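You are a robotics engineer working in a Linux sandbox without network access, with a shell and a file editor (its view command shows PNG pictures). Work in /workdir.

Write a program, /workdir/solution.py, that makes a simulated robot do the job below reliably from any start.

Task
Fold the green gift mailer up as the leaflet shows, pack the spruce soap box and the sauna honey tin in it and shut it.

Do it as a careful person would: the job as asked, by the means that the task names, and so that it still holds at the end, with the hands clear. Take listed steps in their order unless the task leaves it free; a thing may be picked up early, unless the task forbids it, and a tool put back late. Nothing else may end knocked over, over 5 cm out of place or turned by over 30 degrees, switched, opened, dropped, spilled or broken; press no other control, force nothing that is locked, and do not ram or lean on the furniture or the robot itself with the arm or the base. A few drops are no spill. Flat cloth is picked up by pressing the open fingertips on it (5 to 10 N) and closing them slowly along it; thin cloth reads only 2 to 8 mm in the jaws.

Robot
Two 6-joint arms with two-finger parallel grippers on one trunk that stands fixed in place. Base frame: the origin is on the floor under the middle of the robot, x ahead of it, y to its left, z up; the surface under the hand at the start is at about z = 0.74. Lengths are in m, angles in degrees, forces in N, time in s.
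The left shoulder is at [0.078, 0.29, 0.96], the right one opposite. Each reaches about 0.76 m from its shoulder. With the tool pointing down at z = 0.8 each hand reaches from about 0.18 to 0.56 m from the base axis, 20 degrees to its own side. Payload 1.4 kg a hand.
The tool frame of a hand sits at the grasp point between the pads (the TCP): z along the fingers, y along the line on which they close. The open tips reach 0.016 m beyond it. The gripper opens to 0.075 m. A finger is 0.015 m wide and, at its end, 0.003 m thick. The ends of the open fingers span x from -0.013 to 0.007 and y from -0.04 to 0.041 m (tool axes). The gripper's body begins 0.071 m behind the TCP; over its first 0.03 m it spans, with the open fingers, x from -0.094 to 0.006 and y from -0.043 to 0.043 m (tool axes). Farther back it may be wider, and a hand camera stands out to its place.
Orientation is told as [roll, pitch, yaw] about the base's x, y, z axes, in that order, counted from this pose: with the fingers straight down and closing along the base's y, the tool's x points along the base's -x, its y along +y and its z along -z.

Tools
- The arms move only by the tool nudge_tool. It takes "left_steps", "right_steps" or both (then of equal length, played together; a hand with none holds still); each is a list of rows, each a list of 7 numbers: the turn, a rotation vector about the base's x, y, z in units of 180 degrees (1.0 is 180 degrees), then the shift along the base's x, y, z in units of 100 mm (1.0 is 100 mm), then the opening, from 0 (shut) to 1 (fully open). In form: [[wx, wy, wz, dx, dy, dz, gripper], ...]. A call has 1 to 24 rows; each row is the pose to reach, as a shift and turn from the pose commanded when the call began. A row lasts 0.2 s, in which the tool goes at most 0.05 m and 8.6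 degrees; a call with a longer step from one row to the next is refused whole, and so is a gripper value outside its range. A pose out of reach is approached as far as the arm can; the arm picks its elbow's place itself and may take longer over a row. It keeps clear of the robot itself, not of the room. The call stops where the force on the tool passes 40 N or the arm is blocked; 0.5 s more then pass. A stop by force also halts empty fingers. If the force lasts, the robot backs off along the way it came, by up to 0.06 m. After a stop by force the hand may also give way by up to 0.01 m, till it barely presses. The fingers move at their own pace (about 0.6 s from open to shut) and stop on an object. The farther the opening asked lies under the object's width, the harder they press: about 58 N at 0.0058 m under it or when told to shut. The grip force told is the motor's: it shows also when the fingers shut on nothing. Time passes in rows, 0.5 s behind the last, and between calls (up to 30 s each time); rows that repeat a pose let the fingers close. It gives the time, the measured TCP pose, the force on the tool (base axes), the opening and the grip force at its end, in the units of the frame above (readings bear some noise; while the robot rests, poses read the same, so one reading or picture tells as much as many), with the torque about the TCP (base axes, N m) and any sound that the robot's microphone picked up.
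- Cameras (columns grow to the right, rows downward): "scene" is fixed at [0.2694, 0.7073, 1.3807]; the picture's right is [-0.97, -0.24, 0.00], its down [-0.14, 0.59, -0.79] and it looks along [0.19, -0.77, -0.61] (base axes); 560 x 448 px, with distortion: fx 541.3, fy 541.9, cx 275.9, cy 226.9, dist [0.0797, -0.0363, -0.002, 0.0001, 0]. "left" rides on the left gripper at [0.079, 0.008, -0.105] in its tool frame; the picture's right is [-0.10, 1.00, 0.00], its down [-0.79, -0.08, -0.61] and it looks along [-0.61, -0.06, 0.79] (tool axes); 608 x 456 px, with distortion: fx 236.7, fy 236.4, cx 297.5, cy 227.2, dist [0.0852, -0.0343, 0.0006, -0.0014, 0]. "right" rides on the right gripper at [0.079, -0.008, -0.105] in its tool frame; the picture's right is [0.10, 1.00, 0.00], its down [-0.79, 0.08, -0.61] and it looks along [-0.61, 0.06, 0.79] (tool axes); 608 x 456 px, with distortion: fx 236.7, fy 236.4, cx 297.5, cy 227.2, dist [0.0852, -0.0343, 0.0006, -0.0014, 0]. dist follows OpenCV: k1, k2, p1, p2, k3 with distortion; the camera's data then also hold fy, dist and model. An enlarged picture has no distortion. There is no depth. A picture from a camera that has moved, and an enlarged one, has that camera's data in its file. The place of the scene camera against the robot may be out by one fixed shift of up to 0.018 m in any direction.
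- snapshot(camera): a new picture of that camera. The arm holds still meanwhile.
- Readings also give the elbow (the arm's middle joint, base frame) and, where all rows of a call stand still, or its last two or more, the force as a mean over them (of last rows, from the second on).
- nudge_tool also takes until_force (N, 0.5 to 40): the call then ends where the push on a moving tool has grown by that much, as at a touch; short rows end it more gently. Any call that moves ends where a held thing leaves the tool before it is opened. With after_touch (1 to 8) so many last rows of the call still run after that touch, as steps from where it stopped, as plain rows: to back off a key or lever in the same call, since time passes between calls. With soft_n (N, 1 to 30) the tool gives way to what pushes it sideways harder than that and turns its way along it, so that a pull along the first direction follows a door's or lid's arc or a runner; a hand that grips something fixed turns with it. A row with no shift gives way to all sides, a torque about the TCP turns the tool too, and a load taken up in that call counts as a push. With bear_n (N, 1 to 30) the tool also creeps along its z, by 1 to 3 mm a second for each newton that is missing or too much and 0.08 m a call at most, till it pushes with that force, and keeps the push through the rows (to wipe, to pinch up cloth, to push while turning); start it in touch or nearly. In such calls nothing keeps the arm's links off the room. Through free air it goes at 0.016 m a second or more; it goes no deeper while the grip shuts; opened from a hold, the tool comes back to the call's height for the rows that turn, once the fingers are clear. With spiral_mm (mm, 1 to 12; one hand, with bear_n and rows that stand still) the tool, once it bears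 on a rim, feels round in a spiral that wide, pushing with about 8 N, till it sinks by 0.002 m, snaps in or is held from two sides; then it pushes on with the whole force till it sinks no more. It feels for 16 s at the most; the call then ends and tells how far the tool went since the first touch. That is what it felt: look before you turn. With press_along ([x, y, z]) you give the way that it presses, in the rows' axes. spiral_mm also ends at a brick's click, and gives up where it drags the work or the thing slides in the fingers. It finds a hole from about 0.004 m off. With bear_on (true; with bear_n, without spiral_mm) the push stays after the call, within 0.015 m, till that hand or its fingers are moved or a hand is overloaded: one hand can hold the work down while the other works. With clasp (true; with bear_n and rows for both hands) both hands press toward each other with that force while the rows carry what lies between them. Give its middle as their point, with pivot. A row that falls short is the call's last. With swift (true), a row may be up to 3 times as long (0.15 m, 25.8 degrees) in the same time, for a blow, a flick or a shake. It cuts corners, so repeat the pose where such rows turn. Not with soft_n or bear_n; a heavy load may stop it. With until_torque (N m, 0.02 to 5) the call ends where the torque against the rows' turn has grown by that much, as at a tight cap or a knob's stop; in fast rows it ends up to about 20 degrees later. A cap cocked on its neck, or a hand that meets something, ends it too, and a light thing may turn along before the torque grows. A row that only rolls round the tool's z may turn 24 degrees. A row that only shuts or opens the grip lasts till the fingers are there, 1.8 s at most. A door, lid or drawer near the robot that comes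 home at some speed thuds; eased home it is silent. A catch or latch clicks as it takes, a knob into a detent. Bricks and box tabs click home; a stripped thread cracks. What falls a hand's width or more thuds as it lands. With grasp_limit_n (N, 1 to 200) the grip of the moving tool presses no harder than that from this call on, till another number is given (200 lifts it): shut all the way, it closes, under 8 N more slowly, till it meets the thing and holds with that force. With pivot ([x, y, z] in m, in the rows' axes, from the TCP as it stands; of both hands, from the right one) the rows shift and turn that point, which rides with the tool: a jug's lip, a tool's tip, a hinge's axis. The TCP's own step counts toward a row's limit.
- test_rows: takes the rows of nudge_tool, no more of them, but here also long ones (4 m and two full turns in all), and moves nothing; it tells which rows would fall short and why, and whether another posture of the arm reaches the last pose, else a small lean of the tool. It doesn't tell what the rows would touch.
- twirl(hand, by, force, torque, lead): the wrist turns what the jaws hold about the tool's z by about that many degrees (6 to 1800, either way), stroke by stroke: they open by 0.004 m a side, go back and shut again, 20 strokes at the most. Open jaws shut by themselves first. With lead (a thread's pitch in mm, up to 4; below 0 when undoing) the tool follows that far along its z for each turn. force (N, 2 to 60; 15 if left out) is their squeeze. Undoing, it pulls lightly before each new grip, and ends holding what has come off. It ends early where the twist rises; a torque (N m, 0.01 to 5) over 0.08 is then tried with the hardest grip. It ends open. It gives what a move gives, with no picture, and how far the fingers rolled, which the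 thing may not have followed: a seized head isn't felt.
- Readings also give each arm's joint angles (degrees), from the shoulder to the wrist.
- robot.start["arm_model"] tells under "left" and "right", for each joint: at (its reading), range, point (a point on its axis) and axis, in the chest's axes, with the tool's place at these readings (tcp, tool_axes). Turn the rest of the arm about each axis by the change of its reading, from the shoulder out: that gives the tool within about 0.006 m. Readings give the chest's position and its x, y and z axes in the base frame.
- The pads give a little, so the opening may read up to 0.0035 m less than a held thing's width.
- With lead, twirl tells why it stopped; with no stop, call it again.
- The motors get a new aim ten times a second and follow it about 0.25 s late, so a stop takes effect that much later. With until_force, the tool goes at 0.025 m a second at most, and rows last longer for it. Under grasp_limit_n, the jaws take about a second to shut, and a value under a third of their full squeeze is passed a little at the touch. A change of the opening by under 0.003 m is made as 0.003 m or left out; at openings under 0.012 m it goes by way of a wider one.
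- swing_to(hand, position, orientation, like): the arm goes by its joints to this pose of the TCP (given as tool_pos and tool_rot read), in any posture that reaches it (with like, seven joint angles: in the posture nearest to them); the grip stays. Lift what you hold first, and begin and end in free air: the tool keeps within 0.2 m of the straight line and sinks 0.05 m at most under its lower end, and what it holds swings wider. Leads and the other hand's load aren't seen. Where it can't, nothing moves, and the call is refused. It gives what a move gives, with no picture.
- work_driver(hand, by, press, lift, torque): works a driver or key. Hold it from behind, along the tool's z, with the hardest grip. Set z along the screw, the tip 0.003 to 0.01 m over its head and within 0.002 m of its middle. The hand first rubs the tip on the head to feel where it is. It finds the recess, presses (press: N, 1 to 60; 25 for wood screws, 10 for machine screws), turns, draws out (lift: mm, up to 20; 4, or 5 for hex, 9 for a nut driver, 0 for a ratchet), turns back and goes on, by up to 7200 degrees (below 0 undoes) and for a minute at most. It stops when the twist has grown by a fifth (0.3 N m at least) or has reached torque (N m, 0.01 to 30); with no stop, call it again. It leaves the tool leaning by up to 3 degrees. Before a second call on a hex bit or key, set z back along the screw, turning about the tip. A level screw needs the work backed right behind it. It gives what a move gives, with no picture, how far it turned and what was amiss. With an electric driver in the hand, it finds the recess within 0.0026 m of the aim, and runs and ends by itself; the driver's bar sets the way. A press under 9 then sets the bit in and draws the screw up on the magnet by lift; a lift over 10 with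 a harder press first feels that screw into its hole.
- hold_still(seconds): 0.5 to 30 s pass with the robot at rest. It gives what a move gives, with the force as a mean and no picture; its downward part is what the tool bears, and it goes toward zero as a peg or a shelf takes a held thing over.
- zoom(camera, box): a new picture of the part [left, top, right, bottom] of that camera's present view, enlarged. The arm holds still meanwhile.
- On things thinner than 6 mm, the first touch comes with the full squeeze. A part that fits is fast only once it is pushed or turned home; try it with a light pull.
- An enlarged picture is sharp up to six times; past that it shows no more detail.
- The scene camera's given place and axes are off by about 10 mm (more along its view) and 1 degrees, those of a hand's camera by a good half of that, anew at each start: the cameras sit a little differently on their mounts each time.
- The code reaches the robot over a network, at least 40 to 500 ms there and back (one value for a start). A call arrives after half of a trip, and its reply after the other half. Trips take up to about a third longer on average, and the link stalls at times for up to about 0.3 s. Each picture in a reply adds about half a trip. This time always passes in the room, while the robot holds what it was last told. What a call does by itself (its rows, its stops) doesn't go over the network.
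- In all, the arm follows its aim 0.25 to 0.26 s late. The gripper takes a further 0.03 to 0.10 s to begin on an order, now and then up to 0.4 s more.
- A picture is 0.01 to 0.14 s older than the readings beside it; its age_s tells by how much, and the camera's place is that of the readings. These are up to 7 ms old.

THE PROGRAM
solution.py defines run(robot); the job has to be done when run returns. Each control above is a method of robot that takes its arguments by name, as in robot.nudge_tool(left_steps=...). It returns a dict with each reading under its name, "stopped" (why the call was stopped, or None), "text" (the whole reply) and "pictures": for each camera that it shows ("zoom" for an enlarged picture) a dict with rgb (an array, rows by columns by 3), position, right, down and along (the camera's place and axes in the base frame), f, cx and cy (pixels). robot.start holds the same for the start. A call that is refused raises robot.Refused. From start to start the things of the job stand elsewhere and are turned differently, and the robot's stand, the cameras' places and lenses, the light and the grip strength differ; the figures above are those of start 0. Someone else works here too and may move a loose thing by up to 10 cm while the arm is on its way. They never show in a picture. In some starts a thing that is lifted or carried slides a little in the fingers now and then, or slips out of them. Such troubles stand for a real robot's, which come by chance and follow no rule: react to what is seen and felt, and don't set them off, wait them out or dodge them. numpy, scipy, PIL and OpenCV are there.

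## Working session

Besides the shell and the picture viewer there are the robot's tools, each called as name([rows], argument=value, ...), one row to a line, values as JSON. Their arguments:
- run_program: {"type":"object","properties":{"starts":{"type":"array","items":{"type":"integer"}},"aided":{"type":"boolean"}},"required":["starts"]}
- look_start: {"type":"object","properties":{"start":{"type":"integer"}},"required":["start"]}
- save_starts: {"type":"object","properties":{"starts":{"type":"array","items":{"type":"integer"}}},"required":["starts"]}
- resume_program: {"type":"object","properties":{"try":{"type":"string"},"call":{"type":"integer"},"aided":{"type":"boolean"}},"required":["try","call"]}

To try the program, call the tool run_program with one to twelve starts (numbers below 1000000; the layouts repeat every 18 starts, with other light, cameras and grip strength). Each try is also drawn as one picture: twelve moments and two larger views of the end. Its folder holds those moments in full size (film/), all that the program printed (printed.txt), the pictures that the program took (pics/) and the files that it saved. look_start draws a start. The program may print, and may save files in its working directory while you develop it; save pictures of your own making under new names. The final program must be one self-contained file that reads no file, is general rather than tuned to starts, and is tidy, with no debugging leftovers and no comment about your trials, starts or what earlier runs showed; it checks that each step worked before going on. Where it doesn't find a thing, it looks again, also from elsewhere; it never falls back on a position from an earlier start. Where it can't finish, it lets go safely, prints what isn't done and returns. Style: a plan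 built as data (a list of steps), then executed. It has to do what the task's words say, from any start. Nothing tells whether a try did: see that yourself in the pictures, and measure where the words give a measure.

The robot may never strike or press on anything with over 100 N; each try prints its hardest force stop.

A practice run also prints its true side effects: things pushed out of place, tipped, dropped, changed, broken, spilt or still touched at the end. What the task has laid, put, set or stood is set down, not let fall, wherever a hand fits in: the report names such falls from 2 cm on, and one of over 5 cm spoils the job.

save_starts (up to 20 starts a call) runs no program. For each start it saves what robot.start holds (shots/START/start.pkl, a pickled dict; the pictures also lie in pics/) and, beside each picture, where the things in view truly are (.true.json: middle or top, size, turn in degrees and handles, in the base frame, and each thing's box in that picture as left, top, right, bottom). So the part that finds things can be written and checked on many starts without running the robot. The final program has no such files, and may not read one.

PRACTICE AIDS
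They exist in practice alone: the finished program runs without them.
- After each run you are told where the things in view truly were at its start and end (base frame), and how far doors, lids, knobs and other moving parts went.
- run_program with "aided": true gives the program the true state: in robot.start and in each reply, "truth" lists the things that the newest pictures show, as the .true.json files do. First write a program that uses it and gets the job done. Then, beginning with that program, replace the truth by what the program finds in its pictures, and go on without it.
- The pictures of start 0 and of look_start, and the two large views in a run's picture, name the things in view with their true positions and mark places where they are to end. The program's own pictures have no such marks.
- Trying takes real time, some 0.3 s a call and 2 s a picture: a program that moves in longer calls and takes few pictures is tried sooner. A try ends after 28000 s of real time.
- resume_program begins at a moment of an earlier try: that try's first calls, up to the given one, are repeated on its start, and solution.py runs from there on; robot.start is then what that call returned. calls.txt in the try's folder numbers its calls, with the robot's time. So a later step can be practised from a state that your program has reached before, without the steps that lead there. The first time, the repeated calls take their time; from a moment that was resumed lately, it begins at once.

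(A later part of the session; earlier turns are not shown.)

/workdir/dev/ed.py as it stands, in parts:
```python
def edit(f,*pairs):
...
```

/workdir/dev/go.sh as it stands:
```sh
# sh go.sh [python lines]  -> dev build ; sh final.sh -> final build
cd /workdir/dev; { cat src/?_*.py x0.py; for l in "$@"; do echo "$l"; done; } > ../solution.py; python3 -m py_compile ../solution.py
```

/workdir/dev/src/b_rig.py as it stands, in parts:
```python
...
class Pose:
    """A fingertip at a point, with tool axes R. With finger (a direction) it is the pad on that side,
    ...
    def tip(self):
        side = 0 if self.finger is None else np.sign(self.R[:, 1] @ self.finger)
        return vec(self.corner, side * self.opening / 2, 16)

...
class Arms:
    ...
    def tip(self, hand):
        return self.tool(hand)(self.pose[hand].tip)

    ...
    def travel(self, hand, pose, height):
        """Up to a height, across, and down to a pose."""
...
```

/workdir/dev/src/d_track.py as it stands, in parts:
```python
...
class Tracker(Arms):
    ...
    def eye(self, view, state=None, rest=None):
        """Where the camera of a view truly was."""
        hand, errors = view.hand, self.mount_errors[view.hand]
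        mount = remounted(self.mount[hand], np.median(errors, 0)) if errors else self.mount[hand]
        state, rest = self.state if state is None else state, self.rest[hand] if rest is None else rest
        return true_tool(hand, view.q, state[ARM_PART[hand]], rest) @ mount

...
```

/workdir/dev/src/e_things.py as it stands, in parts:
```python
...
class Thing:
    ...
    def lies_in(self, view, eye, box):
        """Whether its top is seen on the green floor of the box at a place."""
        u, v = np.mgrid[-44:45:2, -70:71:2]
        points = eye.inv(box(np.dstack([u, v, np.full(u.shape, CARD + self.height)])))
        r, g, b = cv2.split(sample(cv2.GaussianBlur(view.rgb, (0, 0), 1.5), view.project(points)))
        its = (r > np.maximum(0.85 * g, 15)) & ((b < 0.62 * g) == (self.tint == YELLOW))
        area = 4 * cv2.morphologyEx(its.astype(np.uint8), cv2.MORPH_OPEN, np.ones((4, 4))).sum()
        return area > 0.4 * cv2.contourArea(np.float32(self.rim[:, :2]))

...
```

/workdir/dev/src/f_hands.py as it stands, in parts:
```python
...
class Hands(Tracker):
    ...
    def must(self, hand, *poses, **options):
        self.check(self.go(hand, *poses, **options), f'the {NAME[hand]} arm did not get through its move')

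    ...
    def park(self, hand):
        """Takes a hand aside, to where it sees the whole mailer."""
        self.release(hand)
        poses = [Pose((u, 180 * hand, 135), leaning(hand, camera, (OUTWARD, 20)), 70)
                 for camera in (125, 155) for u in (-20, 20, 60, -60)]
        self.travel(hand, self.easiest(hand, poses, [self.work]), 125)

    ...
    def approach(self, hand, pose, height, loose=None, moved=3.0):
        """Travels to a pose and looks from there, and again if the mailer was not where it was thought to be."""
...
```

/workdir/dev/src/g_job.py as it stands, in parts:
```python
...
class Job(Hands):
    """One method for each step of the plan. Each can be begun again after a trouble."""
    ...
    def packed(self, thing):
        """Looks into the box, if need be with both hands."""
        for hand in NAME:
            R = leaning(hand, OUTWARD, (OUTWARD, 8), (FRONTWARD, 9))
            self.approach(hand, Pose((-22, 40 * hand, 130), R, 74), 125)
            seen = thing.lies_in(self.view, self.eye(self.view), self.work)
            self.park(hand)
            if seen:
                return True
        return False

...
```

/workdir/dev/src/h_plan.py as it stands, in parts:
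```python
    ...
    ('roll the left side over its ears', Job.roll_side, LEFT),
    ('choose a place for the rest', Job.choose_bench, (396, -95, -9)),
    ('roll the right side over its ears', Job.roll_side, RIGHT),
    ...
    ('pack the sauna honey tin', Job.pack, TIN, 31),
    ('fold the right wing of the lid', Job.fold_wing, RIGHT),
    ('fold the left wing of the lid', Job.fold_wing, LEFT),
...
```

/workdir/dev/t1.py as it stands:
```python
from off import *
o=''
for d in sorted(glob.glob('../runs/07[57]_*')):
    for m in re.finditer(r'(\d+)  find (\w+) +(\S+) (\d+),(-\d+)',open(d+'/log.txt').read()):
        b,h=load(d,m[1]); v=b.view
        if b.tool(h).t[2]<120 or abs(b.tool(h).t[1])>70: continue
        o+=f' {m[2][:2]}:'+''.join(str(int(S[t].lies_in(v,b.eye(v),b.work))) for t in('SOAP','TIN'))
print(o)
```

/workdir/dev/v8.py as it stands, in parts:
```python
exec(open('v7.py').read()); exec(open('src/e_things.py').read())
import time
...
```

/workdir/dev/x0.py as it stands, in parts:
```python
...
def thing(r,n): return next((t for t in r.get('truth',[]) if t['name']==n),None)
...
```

```bash
cd /workdir/dev; cat ed.py; python3 - <<'E'
from ed import edit
edit('h_plan.py',("    ('fold the right wing of the lid'","    ('choose a place for shutting the lid', Job.choose_bench, (386, -70, -8)),\n    ('fold the right wing of the lid'"),("choose a place for the rest","choose a place for packing"))
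edit('g_job.py',("""            seen = thing.lies_in(self.view, self.eye(self.view), self.work)
            self.park(hand)
""","""            seen = thing.lies_in(self.view, self.eye(self.view), self.work)
            self.must(hand, Pose((-34, 130 * hand, 132), R, 74))
            self.park(hand)
"""),("""            self.approach(hand, Pose((-22, 40 * hand, 130), R, 74), 125)
""","""            if hand * self.tip(hand)[1] > 130:
                self.travel(hand, Pose((-34, 130 * hand, 132), R, 74), 125)
            self.approach(hand, Pose((-26, 40 * hand, 130), R, 74), 125)
"""))
edit('e_things.py',("np.maximum(0.85 * g, 15)","np.maximum(0.85 * g, 23)"))
E
python3 t1.py; cat dry.py | head -80
```

```text
def edit(f,*pairs):
    s=open('/workdir/dev/src/'+f).read()
    for p in pairs:
        if len(p)==2:
            assert s.count(p[0])==1,(s.count(p[0]),p[0]); s=s.replace(*p)
        else:
            i=s.index(p[0]); j=s.index(p[1],i) if p[1] else len(s); s=s[:i]+p[2]+s[j:]
    open('/workdir/dev/src/'+f,'w').write(s)
 sp:10 sa:11 sp:10 sa:11 sp:10 sa:11 sp:10 sa:11 sp:10 sp:10 sa:11 sp:10 sa:11 sp:10 sa:11 sp:10 sa:11 sa:11 sp:10 sa:11 sa:11 sp:10 sa:11
"""dry run: python3 dry.py x y yaw [extra] -> joint/platform/guard clearances per step; import for region scans"""
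import sys,glob,os
os.chdir('/workdir/dev'); exec(open('chk.py').read()); S={}; exec(''.join(open(f).read() for f in sorted(glob.glob('src/?_*.py'))),S)
_ld=S['loaded']; S['loaded']=lambda h,t,at,F:(FJ.append(joint_room(h,_ld(h,t,at,F))),t)[1]; FJ=[]
class D(S['Job']):
    def __init__(s,robot):
        S['Arms'].__init__(s,robot); s.state=np.zeros(25); s.doubt=np.eye(25); s.state[22:]=robot.m; s.bench=s.work=S['on_table'](*robot.m); s.angles=dict.fromkeys(PANELS,0.); s.holding=dict.fromkeys(NAME); s.tray=None; s.seen_at={}; s.over_box=set()
    as_true=as_read=lambda s,h,t:t
    def check(s,*a): pass
    def look(s,hand,loose=None,moved=3,guesses=()):
        if guesses and s.stage==3: s.angles['back']=86
        if guesses and s.stage==4: s.angles['front']=84
        return True
    def look_for(s,*a,**k): return None
    def stands_out(s,*a): return False
    def locate(s,th): return S['on_table'](400,200,0,762)
    view=None; over_box=set(); eye=lambda s,v:None
S['Thing'].lies_in=lambda *a:True
class Fake:
    Refused=KeyError
    def __init__(s,x,y,yaw,card=False):
        s.T={1:Frame(attitude(110,(110,8)),(340,60,916)),-1:Frame(attitude(-125,(-125,8)),(370,-330,916))}; s.g={1:75,-1:75}; s.t=0; s.m=(x,y,yaw); s.start=s.rd(); s.seen={}; s.card=card
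    def rd(s):
        r={'text':'','stopped':None,'clock':s.t}
        for h,n in NAME.items():
            r[n+'_tool_pos']=s.T[h].t/1000; r[n+'_tool_rot']=Rotation.from_matrix(s.T[h].R@np.diag([-1.,1,-1])).as_euler('xyz',degrees=True)
            r[n+'_grip_width']=s.g[h]/1000; r[n+'_grip_force']=99
            f=sys._getframe()
            while f and f.f_code.co_name!='pin': f=f.f_back
            r[n+'_ft_force']=np.array([0,0,f.f_locals['force'] if f else 7.5 if 'lift_edge' in str([x.function for x in __import__('inspect').stack(0)[:8]]) else 6.])
        return r
    def nudge_tool(s,**kw):
        T0=dict(s.T); os=[]; f=sys._getframe(); fr=[]
        while f:
            if f.f_code.co_filename=='<string>' and f.f_code.co_name not in('play','move','go','must','travel','carry'): fr.append(f'{f.f_code.co_name}:{f.f_lineno}')
            f=f.f_back
        A=s.job; M=Frame(A.work.R,A.work.t)
        for i in range(len(kw.get('left_steps') or kw.get('right_steps'))):
            for h,n in NAME.items():
                if n+'_steps' in kw: r=np.array(kw[n+'_steps'][i]); s.T[h]=Frame(turn(r[:3],180)@T0[h].R,T0[h].t+100*r[3:6]); s.g[h]=75*r[6]
            o=check(M,(M.inv@s.T[1],s.g[1]),(M.inv@s.T[-1],s.g[-1]),A.angles if s.card else None,tuple(PANELS)); s.t+=.2
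            if FJ: o['jload']=min(FJ); FJ.clear()
            os.append(o)
        s.t+=.7; key=(A.stage,'<'.join(fr[:3])); s.seen[key]=worst(os+[s.seen.get(key,{})])
        return s.rd()
def dry(m,card=False,steps=range(2,18)):
    R=Fake(*m,card); R.job=b=D(R)
    for k,(w,f,*a) in enumerate(p for p in S['PLAN'] if p[1] is not S['Job'].choose_bench):
        if k in steps: b.stage=k; f(b,*a)
    return R
if __name__=='__main__':
    R=dry(list(map(float,sys.argv[1:4])),len(sys.argv)>5); lim=float(sys.argv[4]) if len(sys.argv)>4 else 0
    for k,o in R.seen.items():
        b=' '.join(f'{n}={v:.0f}' for n,v in o.items() if v<NEED[n[0]]+lim)
        if b: print(*k,b)
    print('time',round(R.t))
```

```bash
cd /workdir/dev; python3 dry.py 396 -95 -9 0 card | grep -E "^1[23] " | head; sh go.sh
```

```text
12 park:827<pack:1347 cL:front=-0
12 release:857<pack:1348 cL:front=0 cL:left inner=10
12 withdraw:852<release:859<pack:1348 cL:left inner=10
12 pick:1337<pack:1351 tL=14
12 pick:1339<pack:1351 tL=5
12 pick:1341<pack:1351 tL=8
12 pack:1364 cL:tuck=8 cL:lid=8
12 pack:1366 cL:front=9 cL:lid=9
12 pack:1370 cL:front=8
12 pack:1371 cL:lid=10
```

run_program(starts=[0,1,4,8,9,10,11,14,16,17], aided=true)

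```text
start 0: the program ran to its end; ended at 671 s after 489 calls; force stops 0; side effects: none; picture: runs/081_start0/film.png
truly, at the start (base frame, m): green gift mailer middle [0.276, -0.104, 0.741], turned -76.0 degrees; spruce soap box middle [0.388, 0.231, 0.753], turned 119.0 degrees; green gift mailer inside top [0.28, -0.103, 0.743], turned -76.0 degrees; sauna honey tin middle [0.304, 0.191, 0.753], turned 109.0 degrees; green gift mailer back wall middle [0.358, -0.084, 0.741], turned to -0.0 degrees (shut 90.0, open 0.0); green gift mailer right back ear middle [0.383, -0.19, 0.741], turned to 0.0 degrees (shut 90.0, open 0.0); green gift mailer left back ear middle [0.331, 0.021, 0.741], turned to 0.0 degrees (shut 90.0, open 0.0); small order tray middle [0.348, 0.212, 0.745], turned 115.0 degrees; green gift mailer lid middle [0.439, -0.064, 0.741], turned to -0.0 degrees (shut 90.0, open 0.0); green gift mailer right outer wall middle [0.304, -0.22, 0.741], turned to -0.0 degrees (shut 90.0, open 0.0); green gift mailer front wall middle [0.194, -0.124, 0.741], turned to 0.0 degrees (shut 90.0, open 0.0); green gift mailer left outer wall middle [0.248, 0.011, 0.741], turned to -0.0 degrees (shut 90.0, open 0.0); green gift mailer left inner wall middle [0.232, 0.076, 0.741], turned to 0.0 degrees (shut 90.0, open 0.0); green gift mailer left wall top middle [0.24, 0.044, 0.741], turned to 0.0 degrees (shut 90.0, open 0.0); green gift mailer right lid wing middle [0.463, -0.161, 0.741], turned to 0.0 degrees (shut 90.0, open 0.0); green gift mailer right wall top middle [0.313, -0.253, 0.741], turned to 0.0 degrees (shut 90.0, open 0.0)
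truly, at the end (base frame, m): green gift mailer middle [0.39, -0.074, 0.741], turned -99.0 degrees; sauna honey tin middle [0.392, -0.039, 0.752], turned 153.0 degrees; green gift mailer right wall top middle [0.376, -0.158, 0.803], turned to 79.7 degrees (shut 90.0, open 0.0); green gift mailer right lid wing middle [0.375, -0.149, 0.789], turned to 92.8 degrees (shut 90.0, open 0.0); green gift mailer right outer wall middle [0.375, -0.162, 0.772], turned to 89.6 degrees (shut 90.0, open 0.0); green gift mailer right inner wall middle [0.376, -0.155, 0.774], turned to 99.5 degrees (shut 90.0, open 0.0); green gift mailer left wall top middle [0.403, 0.01, 0.802], turned to 92.9 degrees (shut 90.0, open 0.0); green gift mailer tuck flap middle [0.339, -0.066, 0.792], turned to 98.0 degrees (shut 90.0, open 0.0); green gift mailer front wall middle [0.336, -0.065, 0.772], turned to 89.2 degrees (shut 90.0, open 0.0); green gift mailer left lid wing middle [0.399, 0.001, 0.789], turned to 92.5 degrees (shut 90.0, open 0.0); green gift mailer left outer wall middle [0.404, 0.013, 0.772], turned to 89.6 degrees (shut 90.0, open 0.0); green gift mailer left inner wall middle [0.403, 0.006, 0.772], turned to 86.4 degrees (shut 90.0, open 0.0); green gift mailer lid middle [0.391, -0.074, 0.811], turned to 79.9 degrees (shut 90.0, open 0.0); green gift mailer back wall middle [0.442, -0.083, 0.772], turned to 90.9 degrees (shut 90.0, open 0.0); small order tray middle [0.35, 0.212, 0.745], turned 116.0 degrees; mailer leaflet middle [0.825, 0.018, 0.873], turned -90.0 degrees
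truly, parts that move: green gift mailer back wall turns from 90 (shut) to 0 (open) degrees: -0 at the start, -0 to 163.5 on the way, 90.9 at the end; green gift mailer right back ear turns from 90 (shut) to 0 (open) degrees: 0 at the start, -78.8 to 166.9 on the way, 89.5 at the end; green gift mailer left back ear turns from 90 (shut) to 0 (open) degrees: 0 at the start, -78.8 to 166.7 on the way, 90 at the end; green gift mailer lid turns from 90 (shut) to 0 (open) degrees: -0 at the start, -9.9 to 91.5 on the way, 79.9 at the end; green gift mailer right outer wall turns from 90 (shut) to 0 (open) degrees: -0 at the start, -0 to 90.4 on the way, 89.6 at the end; green gift mailer front wall turns from 90 (shut) to 0 (open) degrees: 0 at the start, 0 to 156.8 on the way, 89.2 at the end; green gift mailer left outer wall turns from 90 (shut) to 0 (open) degrees: -0 at the start, -0 to 90.5 on the way, 89.6 at the end; green gift mailer left inner wall turns from 90 (shut) to 0 (open) degrees: 0 at the start, 0 to 111.3 on the way, 86.4 at the end

start 1: the program ran to its end; ended at 221 s after 154 calls; force stops 0; side effects: none; picture: runs/081_start1/film.png
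truly, at the start (base frame, m): green gift mailer middle [0.377, -0.184, 0.741], turned -67.0 degrees; spruce soap box middle [0.517, 0.135, 0.753], turned 101.0 degrees; green gift mailer inside top [0.381, -0.182, 0.743], turned -67.0 degrees; sauna honey tin middle [0.425, 0.123, 0.753], turned 91.0 degrees; green gift mailer left front ear middle [0.259, -0.116, 0.741], turned to -0.0 degrees (shut 90.0, open 0.0); green gift mailer front wall middle [0.3, -0.216, 0.741], turned to 0.0 degrees (shut 90.0, open 0.0); green gift mailer left outer wall middle [0.331, -0.074, 0.741], turned to -0.0 degrees (shut 90.0, open 0.0); green gift mailer left wall top middle [0.318, -0.043, 0.741], turned to 0.0 degrees (shut 90.0, open 0.0); green gift mailer left inner wall middle [0.305, -0.012, 0.741], turned to 0.0 degrees (shut 90.0, open 0.0); green gift mailer left back ear middle [0.412, -0.051, 0.741], turned to 0.0 degrees (shut 90.0, open 0.0); green gift mailer back wall middle [0.455, -0.151, 0.741], turned to -0.0 degrees (shut 90.0, open 0.0); water jug middle [0.485, 0.67, 0.912], turned -70.0 degrees; green gift mailer right front ear middle [0.343, -0.316, 0.741], turned to -0.0 degrees (shut 90.0, open 0.0); green gift mailer right outer wall middle [0.423, -0.294, 0.741], turned to -0.0 degrees (shut 90.0, open 0.0); green gift mailer right wall top middle [0.437, -0.325, 0.741], turned to 0.0 degrees (shut 90.0, open 0.0); green gift mailer right back ear middle [0.496, -0.252, 0.741], turned to 0.0 degrees (shut 90.0, open 0.0)
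truly, at the end (base frame, m): green gift mailer middle [0.392, -0.168, 0.742], turned -110.0 degrees; spruce soap box middle [0.517, 0.136, 0.753], turned 101.0 degrees; green gift mailer inside top [0.395, -0.17, 0.743], turned -110.0 degrees; sauna honey tin middle [0.425, 0.125, 0.753], turned 91.0 degrees; green gift mailer left inner wall middle [0.456, 0.006, 0.741], turned to 0.2 degrees (shut 90.0, open 0.0); green gift mailer left wall top middle [0.444, -0.025, 0.742], turned to -0.2 degrees (shut 90.0, open 0.0); green gift mailer left outer wall middle [0.433, -0.057, 0.742], turned to 0.0 degrees (shut 90.0, open 0.0); small order tray middle [0.473, 0.131, 0.745], turned 97.0 degrees; green gift mailer left front ear middle [0.359, -0.04, 0.762], turned to 0.0 degrees (shut 90.0, open 0.0); green gift mailer left back ear middle [0.504, -0.094, 0.756], turned to 1.2 degrees (shut 90.0, open 0.0); green gift mailer right inner wall middle [0.328, -0.343, 0.742], turned to -0.0 degrees (shut 90.0, open 0.0); green gift mailer right wall top middle [0.339, -0.312, 0.742], turned to 0.2 degrees (shut 90.0, open 0.0); green gift mailer left lid wing middle [0.571, -0.128, 0.796], turned to 1.3 degrees (shut 90.0, open 0.0); green gift mailer right front ear middle [0.284, -0.245, 0.762], turned to 0.0 degrees (shut 90.0, open 0.0); green gift mailer right outer wall middle [0.351, -0.28, 0.742], turned to 0.3 degrees (shut 90.0, open 0.0); green gift mailer right back ear middle [0.429, -0.298, 0.756], turned to 0.9 degrees (shut 90.0, open 0.0)
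truly, parts that move: green gift mailer left front ear turns from 90 (shut) to 0 (open) degrees: -0 at the start, -0 to -0 on the way, 0 at the end; green gift mailer front wall turns from 90 (shut) to 0 (open) degrees: 0 at the start, 0 to 85.4 on the way, 43.6 at the end; green gift mailer left outer wall turns from 90 (shut) to 0 (open) degrees: -0 at the start, -0.1 to 3.3 on the way, 0 at the end; green gift mailer left wall top turns from 90 (shut) to 0 (open) degrees: 0 at the start, -0.2 to 0.2 on the way, -0.2 at the end; green gift mailer left inner wall turns from 90 (shut) to 0 (open) degrees: 0 at the start, 0 to 0.2 on the way, 0.2 at the end; green gift mailer left back ear turns from 90 (shut) to 0 (open) degrees: 0 at the start, -2.8 to 1.3 on the way, 1.2 at the end; green gift mailer back wall turns from 90 (shut) to 0 (open) degrees: -0 at the start, -0 to 73 on the way, 28.1 at the end; green gift mailer right front ear turns from 90 (shut) to 0 (open) degrees: -0 at the start, -0 to -0 on the way, 0 at the end

start 4: the program ran to its end; ended at 502 s after 399 calls; force stops 1, the hardest at 41 N; side effects: none; picture: runs/081_start4/film.png
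truly, at the start (base frame, m): green gift mailer middle [0.296, -0.153, 0.741], turned -62.0 degrees; spruce soap box middle [0.368, 0.132, 0.753], turned -5.0 degrees; green gift mailer inside top [0.299, -0.151, 0.743], turned -62.0 degrees; sauna honey tin middle [0.383, 0.224, 0.753], turned -15.0 degrees; small order tray middle [0.375, 0.176, 0.745], turned -9.0 degrees; green gift mailer left lid wing middle [0.397, 0.013, 0.741], turned to 0.0 degrees (shut 90.0, open 0.0); green gift mailer left back ear middle [0.318, -0.018, 0.741], turned to 0.0 degrees (shut 90.0, open 0.0); green gift mailer left inner wall middle [0.208, 0.011, 0.741], turned to 0.0 degrees (shut 90.0, open 0.0); green gift mailer left wall top middle [0.223, -0.019, 0.741], turned to 0.0 degrees (shut 90.0, open 0.0); green gift mailer back wall middle [0.37, -0.113, 0.741], turned to -0.0 degrees (shut 90.0, open 0.0); green gift mailer left outer wall middle [0.239, -0.048, 0.741], turned to -0.0 degrees (shut 90.0, open 0.0); green gift mailer front wall middle [0.221, -0.193, 0.741], turned to 0.0 degrees (shut 90.0, open 0.0); green gift mailer right outer wall middle [0.352, -0.258, 0.741], turned to -0.0 degrees (shut 90.0, open 0.0); green gift mailer right back ear middle [0.42, -0.21, 0.741], turned to 0.0 degrees (shut 90.0, open 0.0); green gift mailer left front ear middle [0.171, -0.097, 0.741], turned to -0.0 degrees (shut 90.0, open 0.0); green gift mailer lid middle [0.443, -0.074, 0.741], turned to -0.0 degrees (shut 90.0, open 0.0)
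truly, at the end (base frame, m): green gift mailer middle [0.42, -0.178, 0.741], turned -102.0 degrees; spruce soap box middle [0.369, 0.132, 0.753], turned -5.0 degrees; green gift mailer inside top [0.424, -0.179, 0.743], turned -102.0 degrees; sauna honey tin middle [0.383, 0.224, 0.753], turned -15.0 degrees; green gift mailer right front ear middle [0.368, -0.26, 0.772], turned to 75.8 degrees (shut 90.0, open 0.0); green gift mailer left inner wall middle [0.441, -0.08, 0.81], turned to 72.3 degrees (shut 90.0, open 0.0); green gift mailer left front ear middle [0.406, -0.087, 0.772], turned to 86.9 degrees (shut 90.0, open 0.0); green gift mailer left wall top middle [0.446, -0.054, 0.793], turned to 28.3 degrees (shut 90.0, open 0.0); green gift mailer right outer wall middle [0.395, -0.294, 0.742], turned to 0.1 degrees (shut 90.0, open 0.0); green gift mailer right back ear middle [0.438, -0.272, 0.775], turned to 81.5 degrees (shut 90.0, open 0.0); green gift mailer right wall top middle [0.388, -0.328, 0.742], turned to -0.2 degrees (shut 90.0, open 0.0); green gift mailer left outer wall middle [0.442, -0.073, 0.766], turned to 51.8 degrees (shut 90.0, open 0.0); green gift mailer front wall middle [0.365, -0.166, 0.772], turned to 86.0 degrees (shut 90.0, open 0.0); green gift mailer right lid wing middle [0.476, -0.292, 0.853], turned to 0.5 degrees (shut 90.0, open 0.0); green gift mailer right inner wall middle [0.381, -0.36, 0.742], turned to 0.1 degrees (shut 90.0, open 0.0); green gift mailer left back ear middle [0.474, -0.1, 0.775], turned to 83.9 degrees (shut 90.0, open 0.0)
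truly, parts that move: green gift mailer left lid wing turns from 90 (shut) to 0 (open) degrees: 0 at the start, -0.2 to 0.3 on the way, -0.2 at the end; green gift mailer left back ear turns from 90 (shut) to 0 (open) degrees: 0 at the start, -20.7 to 164.4 on the way, 83.9 at the end; green gift mailer left inner wall turns from 90 (shut) to 0 (open) degrees: 0 at the start, -0.4 to 124.3 on the way, 72.3 at the end; green gift mailer left wall top turns from 90 (shut) to 0 (open) degrees: 0 at the start, -5.3 to 72.2 on the way, 28.3 at the end; green gift mailer back wall turns from 90 (shut) to 0 (open) degrees: -0 at the start, -0 to 146.7 on the way, 78.1 at the end; green gift mailer left outer wall turns from 90 (shut) to 0 (open) degrees: -0 at the start, -0.4 to 91.2 on the way, 51.8 at the end; green gift mailer front wall turns from 90 (shut) to 0 (open) degrees: 0 at the start, 0 to 152.3 on the way, 86 at the end; green gift mailer right outer wall turns from 90 (shut) to 0 (open) degrees: -0 at the start, -0 to 2.4 on the way, 0.1 at the end

start 8: the program ran to its end; ended at 592 s after 485 calls; force stops 0; side effects: none; picture: runs/081_start8/film.png
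truly, at the start (base frame, m): green gift mailer middle [0.216, -0.218, 0.741], turned -102.0 degrees; spruce soap box middle [0.29, 0.154, 0.753], turned -40.0 degrees; green gift mailer inside top [0.22, -0.219, 0.743], turned -102.0 degrees; sauna honey tin middle [0.355, 0.221, 0.753], turned -50.0 degrees; green gift mailer lid middle [0.38, -0.254, 0.741], turned to -0.0 degrees (shut 90.0, open 0.0); green gift mailer back wall middle [0.299, -0.236, 0.741], turned to -0.0 degrees (shut 90.0, open 0.0); green gift mailer left lid wing middle [0.401, -0.157, 0.741], turned to 0.0 degrees (shut 90.0, open 0.0); small order tray middle [0.322, 0.186, 0.745], turned -44.0 degrees; green gift mailer tuck flap middle [0.457, -0.271, 0.741], turned to -0.0 degrees (shut 90.0, open 0.0); green gift mailer left back ear middle [0.32, -0.13, 0.741], turned to 0.0 degrees (shut 90.0, open 0.0); green gift mailer right lid wing middle [0.359, -0.351, 0.741], turned to 0.0 degrees (shut 90.0, open 0.0); green gift mailer right back ear middle [0.274, -0.342, 0.741], turned to 0.0 degrees (shut 90.0, open 0.0); green gift mailer left inner wall middle [0.255, -0.036, 0.741], turned to 0.0 degrees (shut 90.0, open 0.0); green gift mailer left outer wall middle [0.241, -0.102, 0.741], turned to -0.0 degrees (shut 90.0, open 0.0); green gift mailer left wall top middle [0.248, -0.069, 0.741], turned to 0.0 degrees (shut 90.0, open 0.0); green gift mailer right outer wall middle [0.191, -0.334, 0.741], turned to -0.0 degrees (shut 90.0, open 0.0)
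truly, at the end (base frame, m): green gift mailer middle [0.398, -0.063, 0.741], turned -99.0 degrees; spruce soap box middle [0.399, -0.096, 0.752], turned -9.0 degrees; green gift mailer inside top [0.402, -0.064, 0.743], turned -99.0 degrees; sauna honey tin middle [0.398, -0.029, 0.752], turned -43.0 degrees; green gift mailer left wall top middle [0.411, 0.021, 0.803], turned to 85.5 degrees (shut 90.0, open 0.0); green gift mailer right wall top middle [0.385, -0.147, 0.803], turned to 79.9 degrees (shut 90.0, open 0.0); green gift mailer left outer wall middle [0.411, 0.024, 0.772], turned to 89.6 degrees (shut 90.0, open 0.0); green gift mailer left inner wall middle [0.41, 0.018, 0.773], turned to 94.8 degrees (shut 90.0, open 0.0); green gift mailer left lid wing middle [0.41, 0.012, 0.778], turned to 92.2 degrees (shut 90.0, open 0.0); green gift mailer right outer wall middle [0.385, -0.151, 0.772], turned to 89.6 degrees (shut 90.0, open 0.0); green gift mailer right inner wall middle [0.386, -0.144, 0.774], turned to 99.3 degrees (shut 90.0, open 0.0); green gift mailer right lid wing middle [0.387, -0.139, 0.778], turned to 90.5 degrees (shut 90.0, open 0.0); small order tray middle [0.322, 0.186, 0.745], turned -44.0 degrees; green gift mailer lid middle [0.398, -0.063, 0.8], turned to 91.5 degrees (shut 90.0, open 0.0); green gift mailer tuck flap middle [0.347, -0.056, 0.771], turned to 88.1 degrees (shut 90.0, open 0.0); green gift mailer front wall middle [0.344, -0.055, 0.772], turned to 89.3 degrees (shut 90.0, open 0.0)
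truly, parts that move: green gift mailer lid turns from 90 (shut) to 0 (open) degrees: -0 at the start, -11.3 to 91.5 on the way, 91.5 at the end; green gift mailer back wall turns from 90 (shut) to 0 (open) degrees: -0 at the start, -0 to 162.4 on the way, 91 at the end; green gift mailer left lid wing turns from 90 (shut) to 0 (open) degrees: 0 at the start, -0.6 to 172 on the way, 92.2 at the end; green gift mailer tuck flap turns from 90 (shut) to 0 (open) degrees: -0 at the start, -1.2 to 127.8 on the way, 88.1 at the end; green gift mailer left back ear turns from 90 (shut) to 0 (open) degrees: 0 at the start, -72.3 to 164.4 on the way, 90.1 at the end; green gift mailer right lid wing turns from 90 (shut) to 0 (open) degrees: 0 at the start, 0 to 172 on the way, 90.5 at the end; green gift mailer right back ear turns from 90 (shut) to 0 (open) degrees: 0 at the start, -72.3 to 168.2 on the way, 89.5 at the end; green gift mailer left inner wall turns from 90 (shut) to 0 (open) degrees: 0 at the start, 0 to 111.4 on the way, 94.8 at the end

start 9: the program ran to its end; ended at 595 s after 415 calls; force stops 0; side effects: none; picture: runs/081_start9/film.png
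truly, at the start (base frame, m): green gift mailer middle [0.376, -0.231, 0.741], turned -76.0 degrees; spruce soap box middle [0.473, 0.122, 0.753], turned -99.0 degrees; green gift mailer inside top [0.38, -0.23, 0.743], turned -76.0 degrees; sauna honey tin middle [0.563, 0.101, 0.753], turned -109.0 degrees; green gift mailer front wall middle [0.294, -0.251, 0.741], turned to 0.0 degrees (shut 90.0, open 0.0); green gift mailer left front ear middle [0.269, -0.145, 0.741], turned to -0.0 degrees (shut 90.0, open 0.0); green gift mailer left outer wall middle [0.348, -0.115, 0.741], turned to -0.0 degrees (shut 90.0, open 0.0); green gift mailer back wall middle [0.458, -0.211, 0.741], turned to -0.0 degrees (shut 90.0, open 0.0); green gift mailer right front ear middle [0.321, -0.356, 0.741], turned to -0.0 degrees (shut 90.0, open 0.0); green gift mailer left wall top middle [0.34, -0.082, 0.741], turned to 0.0 degrees (shut 90.0, open 0.0); green gift mailer right outer wall middle [0.404, -0.346, 0.741], turned to -0.0 degrees (shut 90.0, open 0.0); green gift mailer left back ear middle [0.431, -0.106, 0.741], turned to 0.0 degrees (shut 90.0, open 0.0); green gift mailer left inner wall middle [0.332, -0.05, 0.741], turned to 0.0 degrees (shut 90.0, open 0.0); green gift mailer right wall top middle [0.412, -0.379, 0.741], turned to 0.0 degrees (shut 90.0, open 0.0); green gift mailer right back ear middle [0.482, -0.317, 0.741], turned to 0.0 degrees (shut 90.0, open 0.0); green gift mailer right inner wall middle [0.42, -0.412, 0.741], turned to 0.0 degrees (shut 90.0, open 0.0)
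truly, at the end (base frame, m): green gift mailer middle [0.385, -0.075, 0.741], turned -100.0 degrees; spruce soap box middle [0.38, -0.105, 0.752], turned -10.0 degrees; green gift mailer inside top [0.389, -0.075, 0.743], turned -100.0 degrees; sauna honey tin middle [0.384, -0.039, 0.752], turned -98.0 degrees; green gift mailer right wall top middle [0.371, -0.158, 0.803], turned to 80.1 degrees (shut 90.0, open 0.0); green gift mailer left wall top middle [0.4, 0.009, 0.802], turned to 92.9 degrees (shut 90.0, open 0.0); green gift mailer right outer wall middle [0.37, -0.162, 0.772], turned to 89.6 degrees (shut 90.0, open 0.0); green gift mailer right lid wing middle [0.372, -0.149, 0.78], turned to 93.2 degrees (shut 90.0, open 0.0); green gift mailer right inner wall middle [0.371, -0.155, 0.774], turned to 99.1 degrees (shut 90.0, open 0.0); green gift mailer left outer wall middle [0.4, 0.013, 0.772], turned to 89.6 degrees (shut 90.0, open 0.0); green gift mailer left lid wing middle [0.398, 0.0, 0.78], turned to 93.9 degrees (shut 90.0, open 0.0); green gift mailer left inner wall middle [0.399, 0.006, 0.772], turned to 86.4 degrees (shut 90.0, open 0.0); small order tray middle [0.516, 0.112, 0.745], turned -103.0 degrees; green gift mailer lid middle [0.386, -0.075, 0.803], turned to 88.8 degrees (shut 90.0, open 0.0); green gift mailer tuck flap middle [0.335, -0.066, 0.776], turned to 90.8 degrees (shut 90.0, open 0.0); green gift mailer front wall middle [0.332, -0.065, 0.772], turned to 89.2 degrees (shut 90.0, open 0.0)
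truly, parts that move: green gift mailer front wall turns from 90 (shut) to 0 (open) degrees: 0 at the start, 0 to 162.2 on the way, 89.2 at the end; green gift mailer left front ear turns from 90 (shut) to 0 (open) degrees: -0 at the start, -70.6 to 168.6 on the way, 90 at the end; green gift mailer left outer wall turns from 90 (shut) to 0 (open) degrees: -0 at the start, -0.1 to 90.5 on the way, 89.6 at the end; green gift mailer back wall turns from 90 (shut) to 0 (open) degrees: -0 at the start, -0 to 163.3 on the way, 91 at the end; green gift mailer right front ear turns from 90 (shut) to 0 (open) degrees: -0 at the start, -70.6 to 165.1 on the way, 89.5 at the end; green gift mailer left wall top turns from 90 (shut) to 0 (open) degrees: 0 at the start, -0.3 to 99.3 on the way, 92.9 at the end; green gift mailer right outer wall turns from 90 (shut) to 0 (open) degrees: -0 at the start, -0 to 90.5 on the way, 89.6 at the end; green gift mailer left back ear turns from 90 (shut) to 0 (open) degrees: 0 at the start, -77.8 to 165.7 on the way, 90 at the end

start 10: the program ran to its end; ended at 639 s after 562 calls; force stops 0; side effects: none; picture: runs/081_start10/film.png
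truly, at the start (base frame, m): green gift mailer middle [0.305, -0.172, 0.741], turned -117.0 degrees; spruce soap box middle [0.327, 0.246, 0.753], turned -125.0 degrees; green gift mailer inside top [0.308, -0.174, 0.743], turned -117.0 degrees; sauna honey tin middle [0.4, 0.188, 0.753], turned -135.0 degrees; green gift mailer back wall middle [0.38, -0.21, 0.741], turned to -0.0 degrees (shut 90.0, open 0.0); small order tray middle [0.362, 0.218, 0.745], turned -129.0 degrees; green gift mailer right back ear middle [0.33, -0.306, 0.741], turned to 0.0 degrees (shut 90.0, open 0.0); green gift mailer left back ear middle [0.427, -0.112, 0.741], turned to 0.0 degrees (shut 90.0, open 0.0); green gift mailer lid middle [0.454, -0.247, 0.741], turned to -0.0 degrees (shut 90.0, open 0.0); green gift mailer right outer wall middle [0.251, -0.278, 0.741], turned to -0.0 degrees (shut 90.0, open 0.0); green gift mailer left outer wall middle [0.358, -0.065, 0.741], turned to -0.0 degrees (shut 90.0, open 0.0); green gift mailer front wall middle [0.229, -0.134, 0.741], turned to 0.0 degrees (shut 90.0, open 0.0); green gift mailer left inner wall middle [0.388, -0.005, 0.741], turned to 0.0 degrees (shut 90.0, open 0.0); green gift mailer right lid wing middle [0.41, -0.336, 0.741], turned to 0.0 degrees (shut 90.0, open 0.0); green gift mailer left lid wing middle [0.499, -0.158, 0.741], turned to 0.0 degrees (shut 90.0, open 0.0); green gift mailer right wall top middle [0.236, -0.309, 0.741], turned to 0.0 degrees (shut 90.0, open 0.0)
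truly, at the end (base frame, m): green gift mailer middle [0.399, -0.086, 0.741], turned -100.0 degrees; spruce soap box middle [0.393, -0.118, 0.752], turned 169.0 degrees; green gift mailer inside top [0.403, -0.087, 0.743], turned -100.0 degrees; sauna honey tin middle [0.404, -0.052, 0.752], turned -127.0 degrees; green gift mailer left wall top middle [0.415, -0.002, 0.802], turned to 92.9 degrees (shut 90.0, open 0.0); green gift mailer left outer wall middle [0.415, 0.001, 0.772], turned to 89.6 degrees (shut 90.0, open 0.0); green gift mailer right wall top middle [0.384, -0.17, 0.803], turned to 80.0 degrees (shut 90.0, open 0.0); green gift mailer left inner wall middle [0.414, -0.006, 0.772], turned to 86.4 degrees (shut 90.0, open 0.0); green gift mailer left lid wing middle [0.414, -0.012, 0.778], turned to 94.6 degrees (shut 90.0, open 0.0); green gift mailer right outer wall middle [0.383, -0.173, 0.772], turned to 89.6 degrees (shut 90.0, open 0.0); green gift mailer right inner wall middle [0.385, -0.166, 0.774], turned to 99.2 degrees (shut 90.0, open 0.0); green gift mailer right lid wing middle [0.387, -0.162, 0.778], turned to 90.6 degrees (shut 90.0, open 0.0); small order tray middle [0.362, 0.218, 0.745], turned -129.0 degrees; green gift mailer lid middle [0.4, -0.086, 0.8], turned to 91.4 degrees (shut 90.0, open 0.0); green gift mailer tuck flap middle [0.349, -0.077, 0.771], turned to 88.1 degrees (shut 90.0, open 0.0); green gift mailer front wall middle [0.346, -0.076, 0.772], turned to 89.2 degrees (shut 90.0, open 0.0)
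truly, parts that move: green gift mailer back wall turns from 90 (shut) to 0 (open) degrees: -0 at the start, -0 to 162.1 on the way, 91 at the end; green gift mailer right back ear turns from 90 (shut) to 0 (open) degrees: 0 at the start, -70.5 to 171.7 on the way, 89.5 at the end; green gift mailer left back ear turns from 90 (shut) to 0 (open) degrees: 0 at the start, -70.5 to 152.5 on the way, 90 at the end; green gift mailer lid turns from 90 (shut) to 0 (open) degrees: -0 at the start, -11.9 to 91.5 on the way, 91.4 at the end; green gift mailer right outer wall turns from 90 (shut) to 0 (open) degrees: -0 at the start, -0 to 90.5 on the way, 89.6 at the end; green gift mailer left outer wall turns from 90 (shut) to 0 (open) degrees: -0 at the start, -0.2 to 90.7 on the way, 89.6 at the end; green gift mailer front wall turns from 90 (shut) to 0 (open) degrees: 0 at the start, 0 to 151.4 on the way, 89.2 at the end; green gift mailer left inner wall turns from 90 (shut) to 0 (open) degrees: 0 at the start, 0 to 112.3 on the way, 86.4 at the end

start 11: the program ran to its end; ended at 601 s after 473 calls; force stops 1, the hardest at 40 N; side effects: none; picture: runs/081_start11/film.png
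truly, at the start (base frame, m): green gift mailer middle [0.372, -0.132, 0.741], turned -99.0 degrees; spruce soap box middle [0.311, 0.17, 0.753], turned -54.0 degrees; green gift mailer inside top [0.376, -0.132, 0.743], turned -99.0 degrees; sauna honey tin middle [0.39, 0.219, 0.753], turned -64.0 degrees; green gift mailer front wall middle [0.289, -0.118, 0.741], turned to 0.0 degrees (shut 90.0, open 0.0); green gift mailer right outer wall middle [0.352, -0.249, 0.741], turned to -0.0 degrees (shut 90.0, open 0.0); green gift mailer back wall middle [0.455, -0.146, 0.741], turned to -0.0 degrees (shut 90.0, open 0.0); green gift mailer right front ear middle [0.272, -0.225, 0.741], turned to -0.0 degrees (shut 90.0, open 0.0); green gift mailer right back ear middle [0.436, -0.253, 0.741], turned to 0.0 degrees (shut 90.0, open 0.0); green gift mailer right wall top middle [0.346, -0.282, 0.741], turned to 0.0 degrees (shut 90.0, open 0.0); green gift mailer left outer wall middle [0.391, -0.014, 0.741], turned to -0.0 degrees (shut 90.0, open 0.0); green gift mailer right inner wall middle [0.341, -0.315, 0.741], turned to 0.0 degrees (shut 90.0, open 0.0); green gift mailer left front ear middle [0.308, -0.011, 0.741], turned to -0.0 degrees (shut 90.0, open 0.0); small order tray middle [0.349, 0.193, 0.745], turned -58.0 degrees; green gift mailer left back ear middle [0.472, -0.038, 0.741], turned to 0.0 degrees (shut 90.0, open 0.0); green gift mailer lid middle [0.537, -0.159, 0.741], turned to -0.0 degrees (shut 90.0, open 0.0)
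truly, at the end (base frame, m): green gift mailer middle [0.395, -0.082, 0.741], turned -96.0 degrees; spruce soap box middle [0.396, -0.112, 0.752], turned -7.0 degrees; green gift mailer inside top [0.399, -0.082, 0.743], turned -96.0 degrees; sauna honey tin middle [0.394, -0.028, 0.752], turned -58.0 degrees; green gift mailer left wall top middle [0.405, 0.003, 0.802], turned to 93.8 degrees (shut 90.0, open 0.0); green gift mailer right wall top middle [0.386, -0.166, 0.803], turned to 80.8 degrees (shut 90.0, open 0.0); green gift mailer left lid wing middle [0.401, -0.006, 0.791], turned to 93.8 degrees (shut 90.0, open 0.0); green gift mailer right lid wing middle [0.385, -0.156, 0.791], turned to 93.7 degrees (shut 90.0, open 0.0); green gift mailer left outer wall middle [0.405, 0.006, 0.772], turned to 89.6 degrees (shut 90.0, open 0.0); green gift mailer right outer wall middle [0.386, -0.17, 0.772], turned to 89.6 degrees (shut 90.0, open 0.0); green gift mailer left inner wall middle [0.404, 0.0, 0.772], turned to 86.1 degrees (shut 90.0, open 0.0); green gift mailer right inner wall middle [0.387, -0.163, 0.774], turned to 98.4 degrees (shut 90.0, open 0.0); small order tray middle [0.349, 0.193, 0.745], turned -58.0 degrees; green gift mailer lid middle [0.397, -0.082, 0.813], turned to 77.9 degrees (shut 90.0, open 0.0); green gift mailer tuck flap middle [0.346, -0.076, 0.796], turned to 99.5 degrees (shut 90.0, open 0.0); green gift mailer front wall middle [0.342, -0.076, 0.772], turned to 89.9 degrees (shut 90.0, open 0.0)
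truly, parts that move: green gift mailer front wall turns from 90 (shut) to 0 (open) degrees: 0 at the start, 0 to 157 on the way, 89.9 at the end; green gift mailer right outer wall turns from 90 (shut) to 0 (open) degrees: -0 at the start, -0 to 90.4 on the way, 89.6 at the end; green gift mailer back wall turns from 90 (shut) to 0 (open) degrees: -0 at the start, -0 to 162.8 on the way, 90.6 at the end; green gift mailer right front ear turns from 90 (shut) to 0 (open) degrees: -0 at the start, -48.6 to 166.2 on the way, 89.5 at the end; green gift mailer right back ear turns from 90 (shut) to 0 (open) degrees: 0 at the start, -74.6 to 166.3 on the way, 89.5 at the end; green gift mailer right wall top turns from 90 (shut) to 0 (open) degrees: 0 at the start, -0.2 to 99.7 on the way, 80.8 at the end; green gift mailer left outer wall turns from 90 (shut) to 0 (open) degrees: -0 at the start, -0.2 to 90.5 on the way, 89.6 at the end; green gift mailer right inner wall turns from 90 (shut) to 0 (open) degrees: 0 at the start, -0.1 to 108.5 on the way, 98.4 at the end

start 14: the program ran to its end; ended at 581 s after 467 calls; force stops 0; side effects: none; picture: runs/081_start14/film.png
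truly, at the start (base frame, m): green gift mailer middle [0.301, -0.071, 0.741], turned -77.0 degrees; spruce soap box middle [0.384, 0.279, 0.753], turned -129.0 degrees; green gift mailer inside top [0.305, -0.07, 0.743], turned -77.0 degrees; sauna honey tin middle [0.452, 0.216, 0.753], turned -139.0 degrees; green gift mailer back wall middle [0.383, -0.052, 0.741], turned to -0.0 degrees (shut 90.0, open 0.0); green gift mailer right outer wall middle [0.327, -0.187, 0.741], turned to -0.0 degrees (shut 90.0, open 0.0); green gift mailer front wall middle [0.219, -0.09, 0.741], turned to -0.0 degrees (shut 90.0, open 0.0); green gift mailer right back ear middle [0.406, -0.159, 0.741], turned to 0.0 degrees (shut 90.0, open 0.0); green gift mailer right front ear middle [0.244, -0.196, 0.741], turned to -0.0 degrees (shut 90.0, open 0.0); green gift mailer right wall top middle [0.335, -0.22, 0.741], turned to 0.0 degrees (shut 90.0, open 0.0); green gift mailer left outer wall middle [0.274, 0.045, 0.741], turned to -0.0 degrees (shut 90.0, open 0.0); green gift mailer left back ear middle [0.358, 0.053, 0.741], turned to 0.0 degrees (shut 90.0, open 0.0); green gift mailer lid middle [0.464, -0.034, 0.741], turned to -0.0 degrees (shut 90.0, open 0.0); green gift mailer left front ear middle [0.196, 0.016, 0.741], turned to -0.0 degrees (shut 90.0, open 0.0); green gift mailer right inner wall middle [0.342, -0.253, 0.741], turned to 0.0 degrees (shut 90.0, open 0.0); green gift mailer right lid wing middle [0.486, -0.131, 0.741], turned to 0.0 degrees (shut 90.0, open 0.0)
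truly, at the end (base frame, m): green gift mailer middle [0.395, -0.082, 0.741], turned -99.0 degrees; spruce soap box middle [0.389, -0.113, 0.752], turned 170.0 degrees; green gift mailer inside top [0.399, -0.082, 0.743], turned -99.0 degrees; sauna honey tin middle [0.395, -0.047, 0.752], turned -137.0 degrees; green gift mailer left wall top middle [0.409, 0.002, 0.803], turned to 81.2 degrees (shut 90.0, open 0.0); green gift mailer right wall top middle [0.381, -0.166, 0.803], turned to 80.5 degrees (shut 90.0, open 0.0); green gift mailer left outer wall middle [0.409, 0.006, 0.772], turned to 89.6 degrees (shut 90.0, open 0.0); green gift mailer left inner wall middle [0.408, -0.001, 0.774], turned to 98.1 degrees (shut 90.0, open 0.0); green gift mailer left lid wing middle [0.408, -0.007, 0.778], turned to 92.0 degrees (shut 90.0, open 0.0); green gift mailer right outer wall middle [0.38, -0.169, 0.772], turned to 89.6 degrees (shut 90.0, open 0.0); green gift mailer right inner wall middle [0.381, -0.162, 0.774], turned to 98.8 degrees (shut 90.0, open 0.0); green gift mailer right lid wing middle [0.383, -0.156, 0.778], turned to 93.7 degrees (shut 90.0, open 0.0); green gift mailer lid middle [0.395, -0.082, 0.8], turned to 91.3 degrees (shut 90.0, open 0.0); small order tray middle [0.417, 0.248, 0.745], turned -133.0 degrees; green gift mailer tuck flap middle [0.344, -0.073, 0.771], turned to 88.2 degrees (shut 90.0, open 0.0); green gift mailer front wall middle [0.341, -0.073, 0.772], turned to 89.2 degrees (shut 90.0, open 0.0)
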